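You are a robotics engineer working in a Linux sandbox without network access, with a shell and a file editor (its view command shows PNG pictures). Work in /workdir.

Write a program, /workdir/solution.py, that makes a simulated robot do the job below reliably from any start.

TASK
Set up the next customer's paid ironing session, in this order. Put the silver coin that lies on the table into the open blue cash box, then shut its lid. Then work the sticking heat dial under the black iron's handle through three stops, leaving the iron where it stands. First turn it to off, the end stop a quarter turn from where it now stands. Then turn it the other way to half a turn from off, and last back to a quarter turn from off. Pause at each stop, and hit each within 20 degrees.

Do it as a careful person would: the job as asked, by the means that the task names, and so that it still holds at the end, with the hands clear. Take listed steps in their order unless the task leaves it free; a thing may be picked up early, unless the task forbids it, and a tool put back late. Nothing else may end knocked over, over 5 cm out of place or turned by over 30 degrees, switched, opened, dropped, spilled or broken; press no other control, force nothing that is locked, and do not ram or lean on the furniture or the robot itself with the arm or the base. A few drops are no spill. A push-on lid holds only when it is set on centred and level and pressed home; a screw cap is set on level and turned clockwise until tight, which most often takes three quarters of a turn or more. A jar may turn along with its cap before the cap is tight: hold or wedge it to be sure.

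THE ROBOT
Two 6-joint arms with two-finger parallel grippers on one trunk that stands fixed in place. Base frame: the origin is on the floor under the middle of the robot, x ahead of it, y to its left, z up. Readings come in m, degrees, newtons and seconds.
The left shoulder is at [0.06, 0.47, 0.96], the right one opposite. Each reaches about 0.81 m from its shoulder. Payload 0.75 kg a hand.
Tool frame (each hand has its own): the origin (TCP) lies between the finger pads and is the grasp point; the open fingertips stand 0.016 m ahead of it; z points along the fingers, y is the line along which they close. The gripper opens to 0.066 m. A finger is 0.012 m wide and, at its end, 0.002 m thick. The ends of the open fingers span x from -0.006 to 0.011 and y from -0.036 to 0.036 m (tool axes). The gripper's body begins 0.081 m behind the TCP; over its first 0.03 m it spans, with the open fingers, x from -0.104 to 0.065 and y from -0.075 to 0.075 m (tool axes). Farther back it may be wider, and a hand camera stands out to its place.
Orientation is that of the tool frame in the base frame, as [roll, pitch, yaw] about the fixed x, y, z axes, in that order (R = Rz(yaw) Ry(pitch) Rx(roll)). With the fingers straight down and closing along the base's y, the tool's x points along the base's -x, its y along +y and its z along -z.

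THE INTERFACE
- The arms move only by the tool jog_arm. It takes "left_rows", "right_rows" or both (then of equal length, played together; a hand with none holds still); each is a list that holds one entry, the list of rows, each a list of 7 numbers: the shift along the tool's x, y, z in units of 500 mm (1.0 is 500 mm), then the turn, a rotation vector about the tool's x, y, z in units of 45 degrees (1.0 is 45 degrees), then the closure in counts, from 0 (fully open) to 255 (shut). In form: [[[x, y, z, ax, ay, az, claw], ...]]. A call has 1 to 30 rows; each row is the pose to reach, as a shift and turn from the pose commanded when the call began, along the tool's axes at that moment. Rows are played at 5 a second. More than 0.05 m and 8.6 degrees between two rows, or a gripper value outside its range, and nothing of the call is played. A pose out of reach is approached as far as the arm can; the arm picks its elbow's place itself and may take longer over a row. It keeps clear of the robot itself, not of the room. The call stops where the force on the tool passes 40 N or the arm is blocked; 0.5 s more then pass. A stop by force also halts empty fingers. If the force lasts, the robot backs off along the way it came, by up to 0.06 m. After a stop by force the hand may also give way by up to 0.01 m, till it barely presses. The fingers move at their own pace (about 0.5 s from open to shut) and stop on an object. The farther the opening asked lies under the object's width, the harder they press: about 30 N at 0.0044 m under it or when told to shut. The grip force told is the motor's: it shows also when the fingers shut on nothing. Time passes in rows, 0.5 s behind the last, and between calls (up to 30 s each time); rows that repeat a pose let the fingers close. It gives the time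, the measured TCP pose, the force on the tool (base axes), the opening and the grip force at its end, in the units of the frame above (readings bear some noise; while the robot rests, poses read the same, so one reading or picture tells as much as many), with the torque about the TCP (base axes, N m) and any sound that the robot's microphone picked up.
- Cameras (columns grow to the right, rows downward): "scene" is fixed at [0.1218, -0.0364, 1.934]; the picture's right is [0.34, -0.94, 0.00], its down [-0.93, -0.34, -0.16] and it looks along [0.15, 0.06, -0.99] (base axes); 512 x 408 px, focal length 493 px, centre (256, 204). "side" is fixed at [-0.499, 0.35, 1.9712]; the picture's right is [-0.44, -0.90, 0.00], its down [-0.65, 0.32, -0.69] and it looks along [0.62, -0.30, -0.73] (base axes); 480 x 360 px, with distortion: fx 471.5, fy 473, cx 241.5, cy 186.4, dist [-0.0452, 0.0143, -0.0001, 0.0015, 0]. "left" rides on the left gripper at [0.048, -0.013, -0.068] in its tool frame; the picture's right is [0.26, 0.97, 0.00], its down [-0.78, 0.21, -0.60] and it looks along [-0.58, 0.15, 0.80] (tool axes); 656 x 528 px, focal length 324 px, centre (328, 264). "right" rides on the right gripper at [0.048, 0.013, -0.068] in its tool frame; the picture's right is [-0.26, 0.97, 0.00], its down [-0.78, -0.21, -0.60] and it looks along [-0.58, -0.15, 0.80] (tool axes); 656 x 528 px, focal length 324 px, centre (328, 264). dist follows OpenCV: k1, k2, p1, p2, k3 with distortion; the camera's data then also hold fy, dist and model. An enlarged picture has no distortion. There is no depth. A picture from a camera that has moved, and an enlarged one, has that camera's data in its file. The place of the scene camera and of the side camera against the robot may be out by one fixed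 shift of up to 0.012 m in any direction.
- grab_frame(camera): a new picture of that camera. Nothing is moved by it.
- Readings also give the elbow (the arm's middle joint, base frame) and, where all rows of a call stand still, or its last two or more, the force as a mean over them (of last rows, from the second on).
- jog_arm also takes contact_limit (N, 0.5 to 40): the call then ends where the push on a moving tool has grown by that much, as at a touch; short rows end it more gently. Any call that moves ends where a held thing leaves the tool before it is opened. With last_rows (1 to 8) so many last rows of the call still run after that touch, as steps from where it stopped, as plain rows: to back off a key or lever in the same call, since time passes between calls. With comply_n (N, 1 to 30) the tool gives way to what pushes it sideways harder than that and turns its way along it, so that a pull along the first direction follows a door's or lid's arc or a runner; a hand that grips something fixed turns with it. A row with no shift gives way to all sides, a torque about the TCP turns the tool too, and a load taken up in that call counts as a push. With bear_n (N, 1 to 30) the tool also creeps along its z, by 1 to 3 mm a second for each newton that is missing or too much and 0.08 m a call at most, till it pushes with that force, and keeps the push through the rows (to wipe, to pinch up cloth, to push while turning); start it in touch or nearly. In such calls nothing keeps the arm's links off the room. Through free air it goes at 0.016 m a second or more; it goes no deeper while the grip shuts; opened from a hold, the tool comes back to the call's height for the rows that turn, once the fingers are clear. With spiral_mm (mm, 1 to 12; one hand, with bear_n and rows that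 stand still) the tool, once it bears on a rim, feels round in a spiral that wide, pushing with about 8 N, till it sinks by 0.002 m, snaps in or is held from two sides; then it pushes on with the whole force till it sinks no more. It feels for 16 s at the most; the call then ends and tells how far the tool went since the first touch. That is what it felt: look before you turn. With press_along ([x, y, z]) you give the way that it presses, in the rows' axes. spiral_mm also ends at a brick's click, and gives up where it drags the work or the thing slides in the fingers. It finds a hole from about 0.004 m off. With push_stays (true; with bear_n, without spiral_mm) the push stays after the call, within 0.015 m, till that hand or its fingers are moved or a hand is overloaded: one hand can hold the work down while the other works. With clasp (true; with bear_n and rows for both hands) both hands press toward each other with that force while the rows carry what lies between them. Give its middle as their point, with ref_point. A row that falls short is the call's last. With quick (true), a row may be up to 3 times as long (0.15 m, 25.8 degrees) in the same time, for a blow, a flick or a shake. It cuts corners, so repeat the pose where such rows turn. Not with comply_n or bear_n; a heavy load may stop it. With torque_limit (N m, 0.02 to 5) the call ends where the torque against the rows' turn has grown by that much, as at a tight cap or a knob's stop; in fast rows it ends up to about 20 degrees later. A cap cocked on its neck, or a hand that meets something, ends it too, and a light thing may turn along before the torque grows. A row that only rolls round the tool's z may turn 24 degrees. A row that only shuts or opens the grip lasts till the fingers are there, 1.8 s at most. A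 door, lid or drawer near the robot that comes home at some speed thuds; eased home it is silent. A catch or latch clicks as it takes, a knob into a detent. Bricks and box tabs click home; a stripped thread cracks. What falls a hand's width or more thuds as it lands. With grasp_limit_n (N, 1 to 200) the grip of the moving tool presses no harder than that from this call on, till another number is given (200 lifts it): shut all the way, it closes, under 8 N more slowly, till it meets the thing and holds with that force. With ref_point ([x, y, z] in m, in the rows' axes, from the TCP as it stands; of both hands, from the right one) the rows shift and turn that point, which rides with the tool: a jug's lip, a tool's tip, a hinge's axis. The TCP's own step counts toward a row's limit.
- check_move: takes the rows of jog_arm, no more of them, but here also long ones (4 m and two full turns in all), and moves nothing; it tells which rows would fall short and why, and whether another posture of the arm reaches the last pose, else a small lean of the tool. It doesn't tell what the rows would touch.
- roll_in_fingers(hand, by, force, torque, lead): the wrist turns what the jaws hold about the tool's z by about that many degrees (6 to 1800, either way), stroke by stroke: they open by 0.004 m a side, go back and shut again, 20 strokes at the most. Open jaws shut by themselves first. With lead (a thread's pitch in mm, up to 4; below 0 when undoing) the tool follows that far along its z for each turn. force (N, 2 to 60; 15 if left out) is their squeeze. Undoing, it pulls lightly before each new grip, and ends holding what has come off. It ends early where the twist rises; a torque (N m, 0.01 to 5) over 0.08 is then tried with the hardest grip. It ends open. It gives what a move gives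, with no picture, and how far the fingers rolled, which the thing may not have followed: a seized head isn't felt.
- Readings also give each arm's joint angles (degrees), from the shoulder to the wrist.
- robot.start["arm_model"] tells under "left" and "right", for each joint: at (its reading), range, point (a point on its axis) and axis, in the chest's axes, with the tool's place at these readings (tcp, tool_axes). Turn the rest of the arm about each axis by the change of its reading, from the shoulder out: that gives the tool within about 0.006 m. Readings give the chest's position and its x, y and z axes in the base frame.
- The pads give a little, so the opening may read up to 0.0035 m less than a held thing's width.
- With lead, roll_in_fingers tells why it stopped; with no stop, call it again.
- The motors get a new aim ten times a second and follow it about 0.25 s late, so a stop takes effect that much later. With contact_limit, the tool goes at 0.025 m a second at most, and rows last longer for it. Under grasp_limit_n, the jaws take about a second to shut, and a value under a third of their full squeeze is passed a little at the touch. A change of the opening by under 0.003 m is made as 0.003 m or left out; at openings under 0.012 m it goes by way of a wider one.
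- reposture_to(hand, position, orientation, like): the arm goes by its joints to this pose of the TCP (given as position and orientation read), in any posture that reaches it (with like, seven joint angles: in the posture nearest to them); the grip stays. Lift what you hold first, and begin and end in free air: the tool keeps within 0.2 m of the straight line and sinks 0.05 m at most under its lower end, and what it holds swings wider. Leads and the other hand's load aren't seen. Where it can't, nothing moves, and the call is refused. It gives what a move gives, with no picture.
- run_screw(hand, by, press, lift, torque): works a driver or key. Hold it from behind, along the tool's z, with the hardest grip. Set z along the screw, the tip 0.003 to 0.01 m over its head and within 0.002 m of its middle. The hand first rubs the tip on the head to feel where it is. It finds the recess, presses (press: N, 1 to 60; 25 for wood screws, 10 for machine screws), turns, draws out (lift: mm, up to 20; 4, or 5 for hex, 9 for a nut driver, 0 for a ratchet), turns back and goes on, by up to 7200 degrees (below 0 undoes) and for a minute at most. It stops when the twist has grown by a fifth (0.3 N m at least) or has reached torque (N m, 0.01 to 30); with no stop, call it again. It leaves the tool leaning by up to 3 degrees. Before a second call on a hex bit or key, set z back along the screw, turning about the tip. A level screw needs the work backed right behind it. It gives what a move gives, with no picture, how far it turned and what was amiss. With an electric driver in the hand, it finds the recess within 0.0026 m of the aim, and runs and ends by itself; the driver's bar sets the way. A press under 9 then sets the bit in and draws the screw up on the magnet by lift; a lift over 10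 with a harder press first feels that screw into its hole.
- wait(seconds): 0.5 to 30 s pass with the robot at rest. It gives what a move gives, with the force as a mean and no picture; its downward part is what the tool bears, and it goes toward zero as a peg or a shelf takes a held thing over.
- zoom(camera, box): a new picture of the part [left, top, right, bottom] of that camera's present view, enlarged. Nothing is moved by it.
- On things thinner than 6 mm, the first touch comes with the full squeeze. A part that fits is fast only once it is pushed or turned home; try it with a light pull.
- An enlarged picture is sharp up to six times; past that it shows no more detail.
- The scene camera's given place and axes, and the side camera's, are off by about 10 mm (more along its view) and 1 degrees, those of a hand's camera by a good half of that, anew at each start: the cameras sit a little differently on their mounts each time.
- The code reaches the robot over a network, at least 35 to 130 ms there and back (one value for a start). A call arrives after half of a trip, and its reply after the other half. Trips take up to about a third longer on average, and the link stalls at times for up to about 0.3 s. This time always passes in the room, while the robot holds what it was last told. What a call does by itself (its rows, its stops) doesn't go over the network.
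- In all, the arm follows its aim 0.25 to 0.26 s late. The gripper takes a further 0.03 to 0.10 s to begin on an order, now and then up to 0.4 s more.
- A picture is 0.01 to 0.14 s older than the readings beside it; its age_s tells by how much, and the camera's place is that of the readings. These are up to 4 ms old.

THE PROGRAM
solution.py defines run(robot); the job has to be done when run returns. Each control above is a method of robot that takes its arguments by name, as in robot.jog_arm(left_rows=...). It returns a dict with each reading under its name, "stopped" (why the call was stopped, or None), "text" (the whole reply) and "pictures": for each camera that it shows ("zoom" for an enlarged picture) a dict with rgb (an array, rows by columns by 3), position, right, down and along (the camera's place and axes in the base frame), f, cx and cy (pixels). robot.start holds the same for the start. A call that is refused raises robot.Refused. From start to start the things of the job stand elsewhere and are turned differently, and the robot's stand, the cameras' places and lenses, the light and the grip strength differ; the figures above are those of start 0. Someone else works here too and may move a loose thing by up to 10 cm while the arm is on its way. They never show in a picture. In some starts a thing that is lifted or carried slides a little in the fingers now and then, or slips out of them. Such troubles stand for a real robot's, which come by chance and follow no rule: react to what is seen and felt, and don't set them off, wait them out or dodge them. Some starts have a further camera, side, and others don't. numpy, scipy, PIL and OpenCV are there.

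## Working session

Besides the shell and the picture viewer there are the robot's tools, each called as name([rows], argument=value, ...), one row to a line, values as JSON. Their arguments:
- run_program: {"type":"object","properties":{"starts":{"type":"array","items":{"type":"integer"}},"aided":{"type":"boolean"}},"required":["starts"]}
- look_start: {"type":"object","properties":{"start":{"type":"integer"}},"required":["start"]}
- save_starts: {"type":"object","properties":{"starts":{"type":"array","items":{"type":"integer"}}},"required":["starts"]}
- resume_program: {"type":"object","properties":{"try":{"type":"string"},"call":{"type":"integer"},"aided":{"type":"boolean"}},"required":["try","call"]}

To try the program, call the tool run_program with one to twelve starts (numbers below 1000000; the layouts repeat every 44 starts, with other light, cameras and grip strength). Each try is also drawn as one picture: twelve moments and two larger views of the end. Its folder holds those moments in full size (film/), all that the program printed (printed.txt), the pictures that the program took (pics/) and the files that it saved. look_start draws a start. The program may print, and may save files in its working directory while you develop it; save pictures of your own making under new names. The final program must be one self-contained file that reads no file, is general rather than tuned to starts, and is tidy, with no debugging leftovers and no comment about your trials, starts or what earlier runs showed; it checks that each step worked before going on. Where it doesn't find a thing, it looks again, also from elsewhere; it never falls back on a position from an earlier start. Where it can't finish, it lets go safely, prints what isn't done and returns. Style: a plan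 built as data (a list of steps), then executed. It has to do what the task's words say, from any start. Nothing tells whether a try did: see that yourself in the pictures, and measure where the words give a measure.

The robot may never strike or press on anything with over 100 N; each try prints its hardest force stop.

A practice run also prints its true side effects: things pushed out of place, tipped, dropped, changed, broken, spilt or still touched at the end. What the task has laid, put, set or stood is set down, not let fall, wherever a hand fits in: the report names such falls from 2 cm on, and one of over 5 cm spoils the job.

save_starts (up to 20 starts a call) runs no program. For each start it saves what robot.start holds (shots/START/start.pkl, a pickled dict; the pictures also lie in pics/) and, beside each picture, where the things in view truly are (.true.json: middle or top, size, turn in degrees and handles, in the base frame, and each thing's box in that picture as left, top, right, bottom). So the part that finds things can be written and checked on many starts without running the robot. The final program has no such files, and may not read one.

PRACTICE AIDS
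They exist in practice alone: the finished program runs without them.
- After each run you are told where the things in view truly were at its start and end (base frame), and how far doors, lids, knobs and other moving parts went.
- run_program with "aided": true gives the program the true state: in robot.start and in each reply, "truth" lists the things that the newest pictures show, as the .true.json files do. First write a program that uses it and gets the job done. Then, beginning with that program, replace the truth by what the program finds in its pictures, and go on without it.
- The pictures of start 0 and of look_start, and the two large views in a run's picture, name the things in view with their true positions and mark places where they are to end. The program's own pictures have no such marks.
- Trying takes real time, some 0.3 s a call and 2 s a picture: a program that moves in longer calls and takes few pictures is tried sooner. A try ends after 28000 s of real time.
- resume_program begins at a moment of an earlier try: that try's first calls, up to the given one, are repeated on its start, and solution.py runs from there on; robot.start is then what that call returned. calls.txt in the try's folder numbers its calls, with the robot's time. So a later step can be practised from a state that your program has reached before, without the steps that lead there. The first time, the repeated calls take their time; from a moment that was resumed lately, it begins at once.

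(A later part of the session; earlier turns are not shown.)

```bash
cd /workdir && ls . src dev runs && wc -l src/*.py && cat src/a_base.py src/b_view.py src/c_arm.py
```

```text
.:
dev
pics
runs
shots
solution.py
src
start0

dev:
boxuse.pkl
calbox.py
calbox2.py
dialfit.py
dialref.py
e1.py
e10.py
e11.py
e12.py
e13.py
e14.py
e2.py
e3.py
e4.py
e5.py
e6.py
e7.py
e8.py
e9.py
fing.py
fits.pkl
fits2.pkl
fm.png
jm.py
lib0.py
lib1.py
load.py
log.py
m0.png
m1.png
m2.png
m3.png
mk.sh
mont.py
only_dial.py
ortho.py
reg.py
s.py
show.py
show10.py
strokes.py
summ.py
summ2.py
t.png
t2.png
tb.py
tc.py
td.py
ti.py
tile.py
tips.py
tips2.py
tp.py

runs:
002_start1
006_start1
007_start17
008_start17
008_start3
009_start17
010_start0
010_start10
010_start12
010_start2
010_start20
010_start26
010_start39
010_start40
010_start41
010_start43
010_start6
010_start8
011_start26
012_start26
012_start3
012_start9
013_start14
013_start26
014_start26
014_start9
015_start26
015_start39
015_start6
016_start39
017_start39
018_start26
018_start39
019_start39
020_start10
020_start39
021_start10
021_start39
022_start4
023_start14
023_start15
023_start27
023_start29
023_start37
023_start4
023_start41
023_start43
024_start4
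024_start43
025_start4
026_start10
026_start12
026_start13
026_start14
026_start17
026_start18
026_start2
026_start20
026_start22
026_start3
026_start6
026_start8
027_start3
028_start13
028_start2
028_start22
028_start3
029_start1
029_start10
029_start17
029_start24
029_start26
029_start33
029_start34
029_start35
029_start37
029_start40
029_start41
029_start8

src:
a_base.py
b_view.py
c_arm.py
d_dial.py
e_coin.py
f_box.py
g_iron.py
h_plan.py
i_job.py
   98 src/a_base.py
  124 src/b_view.py
  286 src/c_arm.py
  112 src/d_dial.py
   63 src/e_coin.py
  165 src/f_box.py
   52 src/g_iron.py
  108 src/h_plan.py
  434 src/i_job.py
 1442 total
"""Put the coin into the cash box, shut its lid, and work the iron's heat dial through its stops.

Lengths are in metres and angles in degrees. A pose is a position p and a rotation matrix R.
"""
from collections import namedtuple
from itertools import product

import cv2
import numpy as np
from scipy.optimize import least_squares, minimize
from scipy.spatial.transform import Rotation

UP = np.array([0.0, 0.0, 1.0])
TABLE_Z = 0.78


class Failure(Exception):
    """A step cannot be finished."""


# ---------------------------------------------------------------- geometry

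def unit(v):
    v = np.asarray(v, float)
    return v / np.linalg.norm(v, axis=-1, keepdims=True)


def wrap(angle):
    return (angle + 180) % 360 - 180


def rot(vector):
    return cv2.Rodrigues(np.asarray(vector, float))[0]


def rot_vector(R):
    return Rotation.from_matrix(R).as_rotvec()


def rot_z(angle):
    return rot(UP * np.radians(angle))


def bearing(v):
    return float(np.degrees(np.arctan2(v[1], v[0])))


def tool_axes(heading, tilt=0.0, spin=0.0):
    """Fingers leaning from straight down toward a heading, then spun about themselves."""
    return rot_z(heading) @ rot([0, -np.radians(tilt), 0]) @ np.diag([-1.0, 1.0, -1.0]) @ rot_z(spin)


def line(start, end, step=0.03, turn_step=6.0):
    """Evenly spaced poses after start, up to and including end."""
    (p0, R0), (p1, R1) = start, end
    turn = rot_vector(R0.T @ R1)
    n = int(np.ceil(max(np.linalg.norm(p1 - p0) / step, np.degrees(np.linalg.norm(turn)) / turn_step, 1)))
    return [(p0 + (p1 - p0) * k / n, R0 @ rot(turn * k / n)) for k in range(1, n + 1)]


def circle(count):
    angles = np.arange(count) * 2 * np.pi / count
    return np.stack([np.cos(angles), np.sin(angles), 0 * angles], -1)


def edge_run(middle, way, count):
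    """Rows of (point, direction) along a straight edge."""
    return np.hstack([middle + np.outer(np.arange(count) - (count - 1) / 2, way) * 0.012, [way] * count])


class Solid:
    """A cuboid between two corners of the frame (p, R)."""

    def __init__(self, p, R, low, high):
        self.R, self.half, self.middle = R, np.subtract(high, low) / 2, p + R @ np.add(low, high) / 2

    def local(self, points):
        return (points - self.middle) @ self.R

    def distance(self, points):
        beyond = np.abs(self.local(points)) - self.half
        return np.linalg.norm(np.maximum(beyond, 0), axis=-1) + np.minimum(beyond.max(-1), 0)

    def hides(self, points, eye):
        start = self.local(eye)
        cuts = (np.array([-self.half, self.half])[:, None] - start) / (self.local(points) - start + 1e-9)
        return cuts.min(0).max(-1) < np.minimum(cuts.max(0).min(-1), 0.99)

    def edges(self, eye, rim):
        """Points and directions along the edges of the face at z = rim (+1 or -1) and along the outline."""
        found, facing = [], self.local(eye) / self.half
        for along, i, j in ((0, 1, 2), (1, 0, 2)):
            for si, sj in ((-1, -1), (-1, 1), (1, -1), (1, 1)):
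                faces = int(si * facing[i] > 1) + int(sj * facing[j] > 1)
                if faces == 1 or (faces and sj == rim):
                    middle = self.middle + self.R[:, [i, j]] @ (self.half[[i, j]] * (si, sj))
                    found.append(edge_run(middle, self.R[:, along], int(self.half[along] / 0.006) - 1))
        return np.vstack(found)
# ---------------------------------------------------------------- pictures

class View:
    """A picture with its pinhole camera; the columns of axes are right, down and along."""

    def __init__(self, picture, position=None, axes=None):
        self.picture, self.rgb = picture, picture["rgb"]
        self.f, self.centre = picture["f"], np.array([picture["cx"], picture["cy"]])
        self.position = np.array(picture["position"]) if position is None else position
        self.axes = np.array([picture[k] for k in ("right", "down", "along")]).T if axes is None else axes
        self.size = np.array(self.rgb.shape[1::-1])
        self.free = np.ones(self.rgb.shape[:2], np.float32)  # 0 where the fingers are in the way
        self.doubt = np.radians(1.0)  # how far the camera's axes may be out

    def project(self, points):
        q = (points - self.position) @ self.axes
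        return self.centre + self.f * q[..., :2] / np.maximum(q[..., 2:], 1e-3)

    def on_plane(self, pixels, z):
        q = (np.asarray(pixels, float) - self.centre) / self.f
        rays = np.concatenate([q, np.ones_like(q[..., :1])], -1) @ self.axes.T
        return self.position + rays * (z - self.position[2]) / rays[..., 2:]

    def scale(self, point):
        """Pixels to a metre at a point."""
        return self.f / ((point - self.position) @ self.axes[:, 2])

    def shows(self, points, margin=0):
        pixels = self.project(points)
        return ((pixels >= margin) & (pixels <= self.size - margin)).all(-1)

    def sample(self, image, points):
        return sample(image, self.project(points))

    def from_above(self, image, middle, half, step):
        """The level plane through middle, with x to the right and y upward, and its points."""
        n = int(half / step)
        x, y = np.meshgrid(np.arange(-n, n + 1) * step, np.arange(n, -n - 1, -1) * step)
        points = middle + np.stack([x, y, 0 * x], -1)
        return self.sample(image, points), points


def sample(image, pixels):
    flat = (pixels.reshape(-1, 2) - 0.5).astype(np.float32)
    padded = np.vstack([flat, np.zeros((-len(flat) % 256, 2), np.float32)]).reshape(-1, 256, 2)
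    values = cv2.remap(image, padded, None, cv2.INTER_LINEAR)
    return values.reshape(-1, *image.shape[2:])[:len(flat)].reshape(pixels.shape[:-1] + image.shape[2:])


def blur(image, sigma):
    return cv2.GaussianBlur(image.astype(np.float32), (0, 0), sigma)


def disc(radius):
    return cv2.getStructuringElement(cv2.MORPH_ELLIPSE, (2 * int(max(radius, 1)) + 1,) * 2)


def gradient(image, sigma):
    """Gradient, scaled so that a step of one gives about one."""
    smooth = blur(image, sigma)
    return np.stack([cv2.Sobel(smooth, cv2.CV_32F, 1, 0), cv2.Sobel(smooth, cv2.CV_32F, 0, 1)], -1) * sigma * 0.31


def edge_normals(view, points, directions):
    tangents = unit(view.project(points + directions * 1e-4) - view.project(points))
    return np.stack([tangents[..., 1], -tangents[..., 0]], -1)


def nearest_edges(slopes, pixels, normals, reach):
    """For each pixel, the steepest rise along its normal within reach, and how steep it is."""
    offsets = np.linspace(-reach, reach, 33)
    rise = (sample(slopes, pixels[:, None] + offsets[:, None] * normals[:, None]) * normals[:, None]).sum(-1)
    return pixels + offsets[rise.argmax(1), None] * normals, rise.max(1)


def polish(cost, x, spread):
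    simplex = x + np.vstack([np.zeros(len(x)), np.eye(len(x))]) * spread
    return minimize(cost, x, method="Nelder-Mead",
                    options=dict(initial_simplex=simplex, xatol=0.02, fatol=1e-4, maxfev=500))


# ---------------------------------------------------------------- hand cameras

FINGER_OUTLINE = [((0.0161, 0.0155, -0.02), (0.0082, 0.0013, 0.016), 14),  # tool frame, from the pad's face
                  ((0.0082, 0.0, 0.016), (-0.0018, 0.0, 0.016), 10),
                  ((-0.0018, 0.0, 0.016), (-0.0133, 0.0028, -0.02), 14)]


def nominal_mount(picture, side):
    s = 1 if side == "right" else -1
    along = unit([-0.5767, -0.153 * s, 0.8025])
    right = unit(np.cross(UP, along) * -1)
    return View(picture, np.array([0.048, 0.013 * s, -0.068]), np.array([right, np.cross(along, right), along]).T)


def fit_mount(picture, side, width):
    """Place a hand camera in its tool frame from the outline of the open fingers. Returns (view, quality)."""
    nominal = nominal_mount(picture, side)
    points, directions = [], []
    for s in (-1, 1):
        for a, b, n in FINGER_OUTLINE:
            a, b = (np.add(end, [0, width / 2, 0]) * [1, s, 1] for end in (a, b))
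            points += [a + (b - a) * (k + 0.5) / n for k in range(n)]
            directions += [unit(a - b) * s] * n
    points, directions = np.array(points), np.array(directions)

    def moved(x):
        return View(picture, nominal.position + x[:3], rot(x[3:]) @ nominal.axes)

    light = np.log(picture["rgb"].max(2) + 10.0)
    steps = np.arange(-0.018, 0.0181, 0.0012)
    shifts = np.stack(np.meshgrid(steps, steps, steps), -1).reshape(-1, 3)
    rises = (nominal.sample(gradient(light, 2.5), points - shifts[:, None])
             * edge_normals(nominal, points, directions)).sum(-1)
    scores = np.clip(rises, -0.1, 0.3).mean(1)
    x, slopes = np.r_[shifts[scores.argmax()], 0, 0, 0], gradient(light, 1.0)
    for reach in (4, 2.5, 2):
        normals = edge_normals(moved(x), points, directions)
        targets, rise = nearest_edges(slopes, moved(x).project(points), normals, reach)
        x = least_squares(lambda x: np.r_[((moved(x).project(points) - targets) * normals).sum(1) * (rise > 0.08) / 0.4,
                                          x[3:] / 0.008], x, x_scale=[0.001] * 3 + [0.01] * 3, loss="soft_l1").x
    return moved(x), scores.max()




# ---------------------------------------------------------------- arms

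STIFFNESS = np.array([190.0, 143.0, 286.0, 115.0, 115.0, 115.0])  # N m / rad: waist, shoulder, elbow, wrist
OPEN, AJAR, SHUT = 0, 115, 255  # claw counts
STRETCH = 0.59  # the longest way from shoulder to wrist that is used
FINGER_CORNERS = np.array([(x, y, 0.018) for x in (-0.004, 0.01) for y in (-0.001, 0.004)]
                          + [(x, y, -0.055) for x in (-0.028, 0.026) for y in (-0.001, 0.034)])
FINGER_BALLS = np.array([(3, 2, 9, 8), (2, 5, -5, 12), (2, 9, -25, 18), (0, 14, -52, 27)]) / 1000  # x, y, z, radius
HAND_BALLS = np.array([(0, -47, -105, 33), (0, 0, -100, 33), (0, 47, -105, 33), (-48, 0, -112, 30), (-82, 0, -108, 30),
                       (46, 0, -78, 26), (38, 0, -108, 26), (0, 0, -148, 42)]) / 1000
TABLE = Solid(np.zeros(3), np.eye(3), [-1, -2, 0], [2, 2, TABLE_Z])
STAND = Solid(np.zeros(3), np.eye(3), [-1, -2, 0], [0.18, 2, 0.85])


def fingertip(R):
    """From the TCP to the part of the fingertips that a level surface meets."""
    return R @ [0.003 - 0.0055 * np.tanh(2.7 * R[2, 0]), 0, 0.016]


def touching(point, R, back=0.0):
    """The pose with the fingertips at a point, or lifted off it and drawn back along the fingers."""
    return point - fingertip(R) + UP * min(back, 0.008) - R[:, 2] * max(back - 0.008, 0), R


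class Arm:
    """One arm. Its joints are soft and stick, so each aim leads the wanted pose by what they need.

    The hand truly leans a few degrees from its readings. That lean is learnt from level things that its camera
    sees, and R and all poses given to the arm are free of it.
    """

    def __init__(self, robot, name):
        self.robot, self.name, self.claw = robot, name, OPEN
        model = robot.start["arm_model"][name]
        points = np.array(model["point"]) + robot.start["chest position"]
        self.shoulder = points[1]
        self.upper = np.linalg.norm(points[3] - points[1])
        self.lower = np.linalg.norm(points[5] - points[3])
        self.hand = np.linalg.norm(np.add(model["tcp"], robot.start["chest position"]) - points[5])
        self.lean, self.clicks = np.zeros(3), 0
        self.read(robot.start)
        self.find_aim()
        self.mount, _ = fit_mount(robot.start["pictures"][name], name, self.width)

    def read(self, reply):
        self.reply = reply
        self.p = np.array(reply[self.name + "_position"])
        self.R_read = Rotation.from_euler("xyz", reply[self.name + "_orientation"], degrees=True).as_matrix()
        self.force = np.array(reply.get(self.name + "_mean force", reply[self.name + "_force"]))
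        self.width = reply[self.name + "_grip_width"]

    @property
    def R(self):
        return self.leaning(self.p).T @ self.R_read

    @property
    def tip(self):
        return self.p + fingertip(self.R)

    @property
    def holds_coin(self):
        return self.claw == SHUT and self.width > 0.02

    def facing(self, point):
        return bearing(point - self.shoulder)

    def leaning(self, p):
        return rot(rot_z(self.facing(p)) @ self.lean)

    def level(self, point, normal):
        """Learn from the normal that a level thing was seen to have. Returns its true place, and the turn to that."""
        lean = self.lean + rot_z(-self.facing(self.p)) @ np.cross(UP, normal)
        if np.linalg.norm(lean) > np.radians(9):
            return point, np.eye(3)
        self.lean, turn = lean, rot(np.cross(normal, UP))
        return self.p + turn @ (point - self.p), turn

    # ---- shape and reach

    def posture(self, p, R):
        """Angles (rad) of waist, shoulder and elbow; places and axes of the six joints."""
        wrist = p - self.hand * R[:, 2]
        d = wrist - self.shoulder
        out = unit(d * [1, 1, 0])
        a, b = self.upper, self.lower
        c = min(np.linalg.norm(d), a + b - 1e-3)
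        rise = np.arctan2(d[2], d @ out) + np.arccos((a * a + c * c - b * b) / (2 * a * c))
        bend = np.pi - np.arccos((a * a + b * b - c * c) / (2 * a * b))
        elbow = self.shoulder + a * (np.cos(rise) * out + np.sin(rise) * UP)
        across = np.array([-out[1], out[0], 0])
        return (np.array([np.arctan2(d[1], d[0]), -rise, bend]),
                np.array([self.shoulder, self.shoulder, elbow, wrist, wrist, wrist]),
                np.array([UP, across, across, *R.T]))

    def stretch(self, p, R):
        return np.linalg.norm(p - self.hand * R[:, 2] - self.shoulder)

    def reaches(self, p, R, slack=0.0):
        """Whether the joints can take a pose. A slack of one goes most of the way to their limits."""
        if not 0.2 - 0.02 * slack < self.stretch(p, R) <= STRETCH + 0.012 * slack:
            return False
        _, (_, _, elbow, wrist, _, _), _ = self.posture(p, R)
        hinge, bend = np.cross(wrist - elbow, R[:, 2]), np.degrees(np.arccos(unit(wrist - elbow) @ R[:, 2]))
        roll, twist = -np.degrees(np.arctan2(hinge @ R[:, 0], hinge @ R[:, 1])), self.coordinates(p, R)[3]
        return abs(bend - 66) < 50 + 5 * slack and max(abs(roll), abs(twist)) < 162 + 7 * slack and abs(roll - twist) < 90

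    def room(self, poses, solids, width=None, fingers=True):
        """For each pose, the smallest gap between the arm and the solids."""
        finger = FINGER_BALLS + [0, (self.width if width is None else width) / 2, 0, 0]
        hand = np.vstack([HAND_BALLS, finger, finger * [1, -1, 1, 1]]) if fingers else HAND_BALLS
        share = np.linspace(0, 1, 8)[:, None]
        middles = []
        for p, R in poses:
            _, (_, _, elbow, wrist, _, _), _ = self.posture(p, R)
            middles.append(np.vstack([p + hand[:, :3] @ R.T, elbow + share * (wrist - elbow)]))
        gaps = np.min([solid.distance(np.array(middles)) for solid in solids], axis=0)
        return (gaps - np.r_[hand[:, 3], [0.038] * len(share)]).min(1)

    def awkwardness(self, poses, solids, **shape):
        """What speaks against a run of poses: cramped room and a stretched arm. Infinite if it cannot be done."""
        if not all(self.reaches(*pose) for pose in poses):
            return np.inf
        room, stretch = self.room(poses, solids, **shape).min(), max(self.stretch(*pose) for pose in poses)
        return np.inf if room < 0.006 else (max(0.045 - room, 0) / 0.004) ** 2 + max(stretch - 0.56, 0) * 350

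    # ---- routes

    def coordinates(self, p, R):
        """A pose as the wrist's bearing, reach and height, then the hand's twist and swing against that bearing."""
        wrist = p - self.hand * R[:, 2] - self.shoulder
        R = rot_z(-bearing(wrist)) @ R
        swing = np.cross(-UP, R[:, 2]) / np.sinc(np.arccos(min(-R[2, 2], 1)) / np.pi)
        return np.array([bearing(wrist), np.hypot(*wrist[:2]), wrist[2], bearing(rot(-swing) @ -R[:, 0]), *swing[:2]])

    def pose(self, coordinates):
        turn, reach, height, twist, *swing = coordinates
        R = rot_z(turn) @ rot([*swing, 0]) @ tool_axes(twist)
        return self.shoulder + rot_z(turn) @ [reach, 0, height] + self.hand * R[:, 2], R

    def sweep(self, start, end):
        """Poses from start to end, blended in coordinates."""
        count = len(line(start, end, 0.025, 5))
        a, b = self.coordinates(*start), self.coordinates(*end)
        return [self.pose(c) for c in np.linspace(a, b, max(count, int(abs(b[3] - a[3]) / 5)) + 1)[1:]]

    def raised(self, p, R, height):
        """Ways to bring a pose up to a height within reach: straight up, leaning over, or back along the fingers."""
        rise = height - p[2]
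        if rise <= 0:
            return [(p, R)]
        top, across = p + UP * rise, np.cross(unit((p - self.shoulder) * [1, 1, 0]), UP)
        leant = max((rot(across * np.radians(a)) @ R for a in range(0, 41, 5)), key=lambda R: self.reaches(top, R))
        ways = [self.coordinates(*pose) for pose in ((top, R), (top, leant), (p + R[:, 2] * rise / R[2, 2], R))]
        for way in ways:
            way[1] = min(way[1], np.sqrt(STRETCH ** 2 - way[2] ** 2))
        return [self.pose(way) for way in ways]

    def route(self, start, goal, solids):
        """The shortest way that keeps well clear of the solids and over the table, or None."""
        solids = [*solids, TABLE, STAND]
        least = min(0.02, *self.room([start, goal], solids)) - 0.006

        def leg(a, b):
            poses = self.sweep(a, b)
            room, beside = self.room(poses, solids), np.array([p[0] < 0.235 for p, _ in poses])
            barred = room.min() < least or not all(self.reaches(*pose, 1) for pose in poses[1:])
            return (1 + (np.maximum(0.05 - room, 0) / 0.012) ** 2 + 10 * beside * self.holds_coin).sum() + 1e6 * barred, poses

        routes = [leg(start, goal)]
        for height in (0.88, 0.94, 1.0, 1.08) if routes[0][0] > len(routes[0][1]) else ():
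            ups = [(top, *leg(start, top)) for top in self.raised(*start, height)]
            downs = [(top, *leg(top, goal)) for top in self.raised(*goal, height)]
            for (a, up_cost, up), (b, down_cost, down) in product(ups, downs):
                cost, over = leg(a, b)
                routes.append((up_cost + cost + down_cost, up + over + down))
        cost, poses = min(routes, key=lambda route: route[0])
        return poses if cost < 1e6 else None

    # ---- moving

    def lead(self, p, R, torques):
        """The aim at which the motors give these torques while the tool's readings are p and R."""
        _, places, axes = self.posture(p, R)
        turns = axes * (torques / STIFFNESS)[:, None]
        return p + np.cross(turns, p - places).sum(0), rot(turns.sum(0)) @ R

    def find_aim(self):
        """Work out the present aim from the force reading. Valid in free air."""
        _, places, axes = self.posture(self.p, self.R_read)
        self.aim = self.lead(self.p, self.R_read, -np.cross(axes, places[3] - places) @ self.force)

    def follow(self, poses, push=None, claw=None, **options):
        """Go through poses, exerting the force push (one for all, or one each). Returns why it stopped."""
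        pushes = np.broadcast_to(np.zeros(3) if push is None else push, (len(poses), 3))
        self.claw = self.claw if claw is None else claw
        angles, way, aims = self.posture(self.p, self.R_read)[0], np.zeros(3), []
        for (p, R), force in zip(poses, pushes):
            R = self.leaning(p) @ R
            new_angles, places, axes = self.posture(p, R)
            change, angles = new_angles - angles, new_angles
            way = np.where(np.abs(change) > 1e-5, np.clip(change / 8e-4, -1, 1), way)
            reach = np.linalg.norm((places[3] - places[0])[:2])
            friction = np.where(way > 0, [0.3, 0.16 + 3.46 * reach, 1.8], [0.3, 0.32 + 6.85 * reach, 2.2]) * way
            aim = self.lead(p, R, np.cross(axes, p - places) @ force + np.r_[friction, 0, 0, 0])
            aims += line(aims[-1] if aims else self.aim, aim, 0.045, 8.0)
        for first in range(0, len(aims), 30):
            part, (p0, R0) = aims[first:first + 30], self.aim
            rows = [[*map(float, R0.T @ (p - p0) / 0.5), *map(float, np.degrees(rot_vector(R0.T @ R)) / 45), self.claw]
                    for p, R in part]
            self.read(self.robot.jog_arm(**{self.name + "_rows": [rows]}, **options))
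            self.aim = part[-1]
            self.clicks += "click" in self.reply["text"]
            stopped = self.reply["stopped"] or ("out of reach" if "out of reach" in self.reply["text"] else None)
            if stopped: log("STOP", self.reply["text"][:300].replace("\n", " | "))
            if stopped or push is None:
                self.find_aim()
            if stopped:
                return stopped
        return None

    def move(self, p, R, within=None, step=0.02, **options):
        """Move in a straight line through free air; correct what is left over within."""
        for _ in range(3):
            stopped = self.follow(line((self.p, self.R), (p, R), step) + [(p, R)], **options)
            if stopped:
                raise Failure(f"the {self.name} arm was stopped: {stopped}")
            if within is None or np.linalg.norm(self.p - p) < within:
                break

    def travel(self, p, R, solids, **options):
        poses = self.route((self.p, self.R), (p, R), solids)
        stopped = self.follow(poses + [(p, R)], **options) if poses else "there is no clear way"
        if stopped:
            raise Failure(f"the {self.name} arm was stopped: {stopped}")

    def settle(self, p, R, force=4.0):
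        """Come down slowly onto a surface that is expected at a pose, and rest on it. Returns the pose there."""
        for _ in range(6):
            heights = np.arange(self.p[2] - p[2] - 0.0015, 0, -0.0015)
            poses = [(p + UP * z, R) for z in np.r_[heights, 0, [-0.001] * 6]]
            self.follow(poses, push=np.outer(np.r_[0 * heights, 0, 0.2, 0.4, 0.6, 0.8, 1, 1], -UP * force))
            sunk, p = p[2] - self.p[2], np.r_[p[:2], self.p[2]]
            if sunk < 0.002:
                return p, R
        raise Failure(f"the {self.name} hand found nothing to rest on")

    def rise(self, height):
        """Take the weight off the fingertips and lift them. Returns why it stopped."""
        heights = np.r_[0.001, 0.003, np.arange(0.006, height, 0.008), height]
        return self.follow([(self.p + UP * z, self.R) for z in heights])

    def withdraw(self):
        """Lift the fingertips and draw the hand back along them, as far as the arm reaches."""
        poses = [touching(self.tip, self.R, back) for back in (0.001, 0.003, 0.006, 0.012, 0.02, 0.035, 0.05, 0.07, 0.07)]
        self.follow(poses[:4] + [pose for pose in poses[4:] if self.reaches(*pose, 1)])

    # ---- looking

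    def view(self, picture):
        """A picture of the hand camera, placed by the arm's readings."""
        view = View(picture, self.p + self.R @ self.mount.position, self.R @ self.mount.axes)
        view.doubt = np.radians(3.0)
        for side in (-1, 1):
            corners = self.p + (FINGER_CORNERS + [0, self.width / 2, 0]) * [1, side, 1] @ self.R.T
            cv2.fillConvexPoly(view.free, cv2.convexHull(view.project(corners).astype(np.int32)), 0)
        return view

    def look(self):
        return self.view(self.robot.grab_frame(camera=self.name)["pictures"][self.name])

    def look_at(self, point, radius):
        return self.view(enlarge(self.robot, self.name, self.view(self.mount.picture), point, radius))

    def viewpoint(self, point, distance, aside, heading, tilt):
        """The pose in which the hand camera sees a point at a slope aside from the line of the fingers."""
        R = tool_axes(heading, tilt)
        return point - R @ (self.mount.position + distance * unit([-aside, 0, 1])), R


def enlarge(robot, camera, wide, point, radius):
    """An enlarged picture that reaches at least radius to each side of a point, if the camera's view allows."""
    half = wide.size * np.clip(radius * wide.scale(point) / wide.size[1], 1 / 12, 0.499)
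    middle = np.clip(wide.project(point), half, wide.size - half)
    return robot.zoom(camera=camera, box=[int(k) for k in (*(middle - half), *(middle + half))])["pictures"]["zoom"]
```

```bash
cd /workdir && cat src/h_plan.py
```

```text
# ---------------------------------------------------------------- choosing how to stand

LID_GAP = 0.05
DIAL_ARM, DIAL_TILT, DIAL_SWING, DIAL_HOVER = 0.0213, 42, 35, 0.04
DIAL_FOLLOWS = 0.9  # the share of the fingertips' arc that the dial turns


def cheapest(options):
    """Of (base cost, function giving the further cost, value), the lowest (cost, value); the value may be None."""
    best = np.inf, None
    for base, further, value in sorted(options, key=lambda option: option[0]):
        if base >= best[0]:
            break
        best = min(best, (base + further(value), value), key=lambda option: option[0])
    return best


def reach_in(arm, point, R, solids, width):
    """What speaks against bringing the fingertips down onto a point."""
    pose = touching(point, R)
    if not arm.reaches(*pose) or arm.room([pose], [TABLE, STAND], fingers=False)[0] < 0.018:
        return np.inf
    return arm.awkwardness([touching(point, R, back) for back in (0, 0.03, 0.06, 0.09)], solids, width=width)


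def pinch_stance(arm, spots, solids):
    """Of spots (cost, point), the best one to pinch or lay a coin at: (cost, (point, axes))."""
    cost, best = cheapest((cost + max(tilt, -1.5 * tilt) + abs(offset) / 6,
                           lambda o: reach_in(arm, o[0], tool_axes(*o[1:]), solids, 0.037),
                           (point, arm.facing(point) + offset, tilt))
                          for cost, point in spots for offset in range(-160, 161, 10) for tilt in range(-35, 41, 5))
    return cost, best and (best[0], tool_axes(*best[1:]))


def touch_stance(arm, points, solids):
    """How shut fingers best touch all of some points: (cost, axes)."""
    return cheapest((tilt + (abs(offset) + abs(spin)) / 6, lambda R: max(reach_in(arm, p, R, solids, 0) for p in points),
                     tool_axes(arm.facing(points[0]) + offset, tilt, spin))
                    for offset in range(-75, 76, 15) for tilt in range(0, 57, 8) for spin in range(-150, 151, 30))


def box_spots(box, taken):
    """Places on the box's floor away from those taken (in the box's frame); those near the middle cost least."""
    return [(np.hypot(x, y) * 200, box.p + box.R @ [x, y, Box.FLOOR])
            for x in np.linspace(-0.075, 0.075, 7) for y in np.linspace(-0.04, 0.04, 5)
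            if all(np.hypot(x - u, y - v) > 0.03 for u, v, _ in taken)]


def table_spots(box):
    """Places on the table between the arms that are well away from the box."""
    spots = [np.array([x, y, TABLE_Z]) for x in (0.29, 0.35, 0.41) for y in np.arange(-0.18, 0.13, 0.05)]
    return [p for p in spots if box.body.distance(p) > 0.05]


def lid_pose(box, stance, angle, gap=0.0):
    """The pose with the fingertips on the back of the lid as it stands at an angle, or a level gap behind it."""
    along, radius, R = stance
    on_lid = box.hinge + box.R @ rot([-np.radians(angle), 0, 0]) @ [along, -radius, Box.LID_TOP]
    return touching(on_lid + box.R[:, 1] * gap, R)


def lid_stance(arm, box):
    """How to tip the open lid over from behind with shut fingers: (cost, (along the hinge, radius, axes))."""
    states = {angle: Box(box.p, box.R, angle).solids for angle in (105, 90, 75, 60, 45)}

    def further(stance):
        p, R = lid_pose(box, stance, box.lid, LID_GAP)
        cost = arm.awkwardness([(p, R), (p - R[:, 2] * 0.04, R)], box.solids + [STAND], width=0)
        for angle in (105, 90, 75, 60) if cost < np.inf else ():
            cost += arm.awkwardness([lid_pose(box, stance, angle, 0.01)], states[angle] + states[angle - 15], fingers=False) / 4
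        return cost

    facing = arm.facing(box.hinge)
    return cheapest((abs(along) * 200 + (0.15 - radius) * 500 + tilt + (abs(offset) + abs(spin)) / 8, further,
                     (along, radius, tool_axes(facing + offset, tilt, spin)))
                    for along in (0, -0.05, 0.05, -0.1, 0.1) for radius in (0.15, 0.12) for offset in range(-75, 76, 25)
                    for tilt in range(0, 49, 8) for spin in (0, -45, 45, -90, 90))


def dial_pose(dial, stance, angle, height=0.0, radius=DIAL_ARM):
    """The pose with the fingertips on the dial's top, at an angle from its open side, or drawn up and back."""
    side, heading = stance
    offset = rot_z(side + angle) @ [-radius, 0, height] - rot_z(heading)[:, 0] * 0.8 * max(height - 0.004, 0)
    return touching(dial + offset, tool_axes(heading, DIAL_TILT))


def dial_stance(arm, iron, solids):
    """How to reach in under the iron's handle: (cost, (bearing square to the iron, heading))."""
    def further(stance):
        poses = [dial_pose(iron.p, stance, *at) for at in ((-DIAL_SWING, 0), (DIAL_SWING, 0), (0, DIAL_HOVER))]
        return arm.awkwardness(poses, solids, width=0)

    sides = [iron.heading + turn for turn in (-90, 90)]
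    return cheapest((abs(offset) + max(abs(wrap(side + offset - arm.facing(iron.p))) - 45, 0) * 2, further, (side, side + offset))
                    for side in sides for offset in range(-35, 36, 5))


def viewpoints(arm, point, distance, aside, solids):
    """Poses from which the hand camera has a clear sight of a point, the most upright first."""
    options = sorted(product(range(0, 41, 10), range(-150, 151, 30)), key=lambda o: o[0] + abs(o[1]) / 3)
    for tilt, offset in options:
        p, R = arm.viewpoint(point, distance, aside, arm.facing(point) + offset, tilt)
        rim, eye = point + circle(6) * 0.03, p + R @ arm.mount.position
        if (arm.reaches(p, R) and arm.room([(p, R)], [*solids, TABLE], width=0.066)[0] > 0.04
                and not any(solid.hides(rim, eye).any() for solid in solids if solid.distance(point) > 0)):
            yield p, R
```

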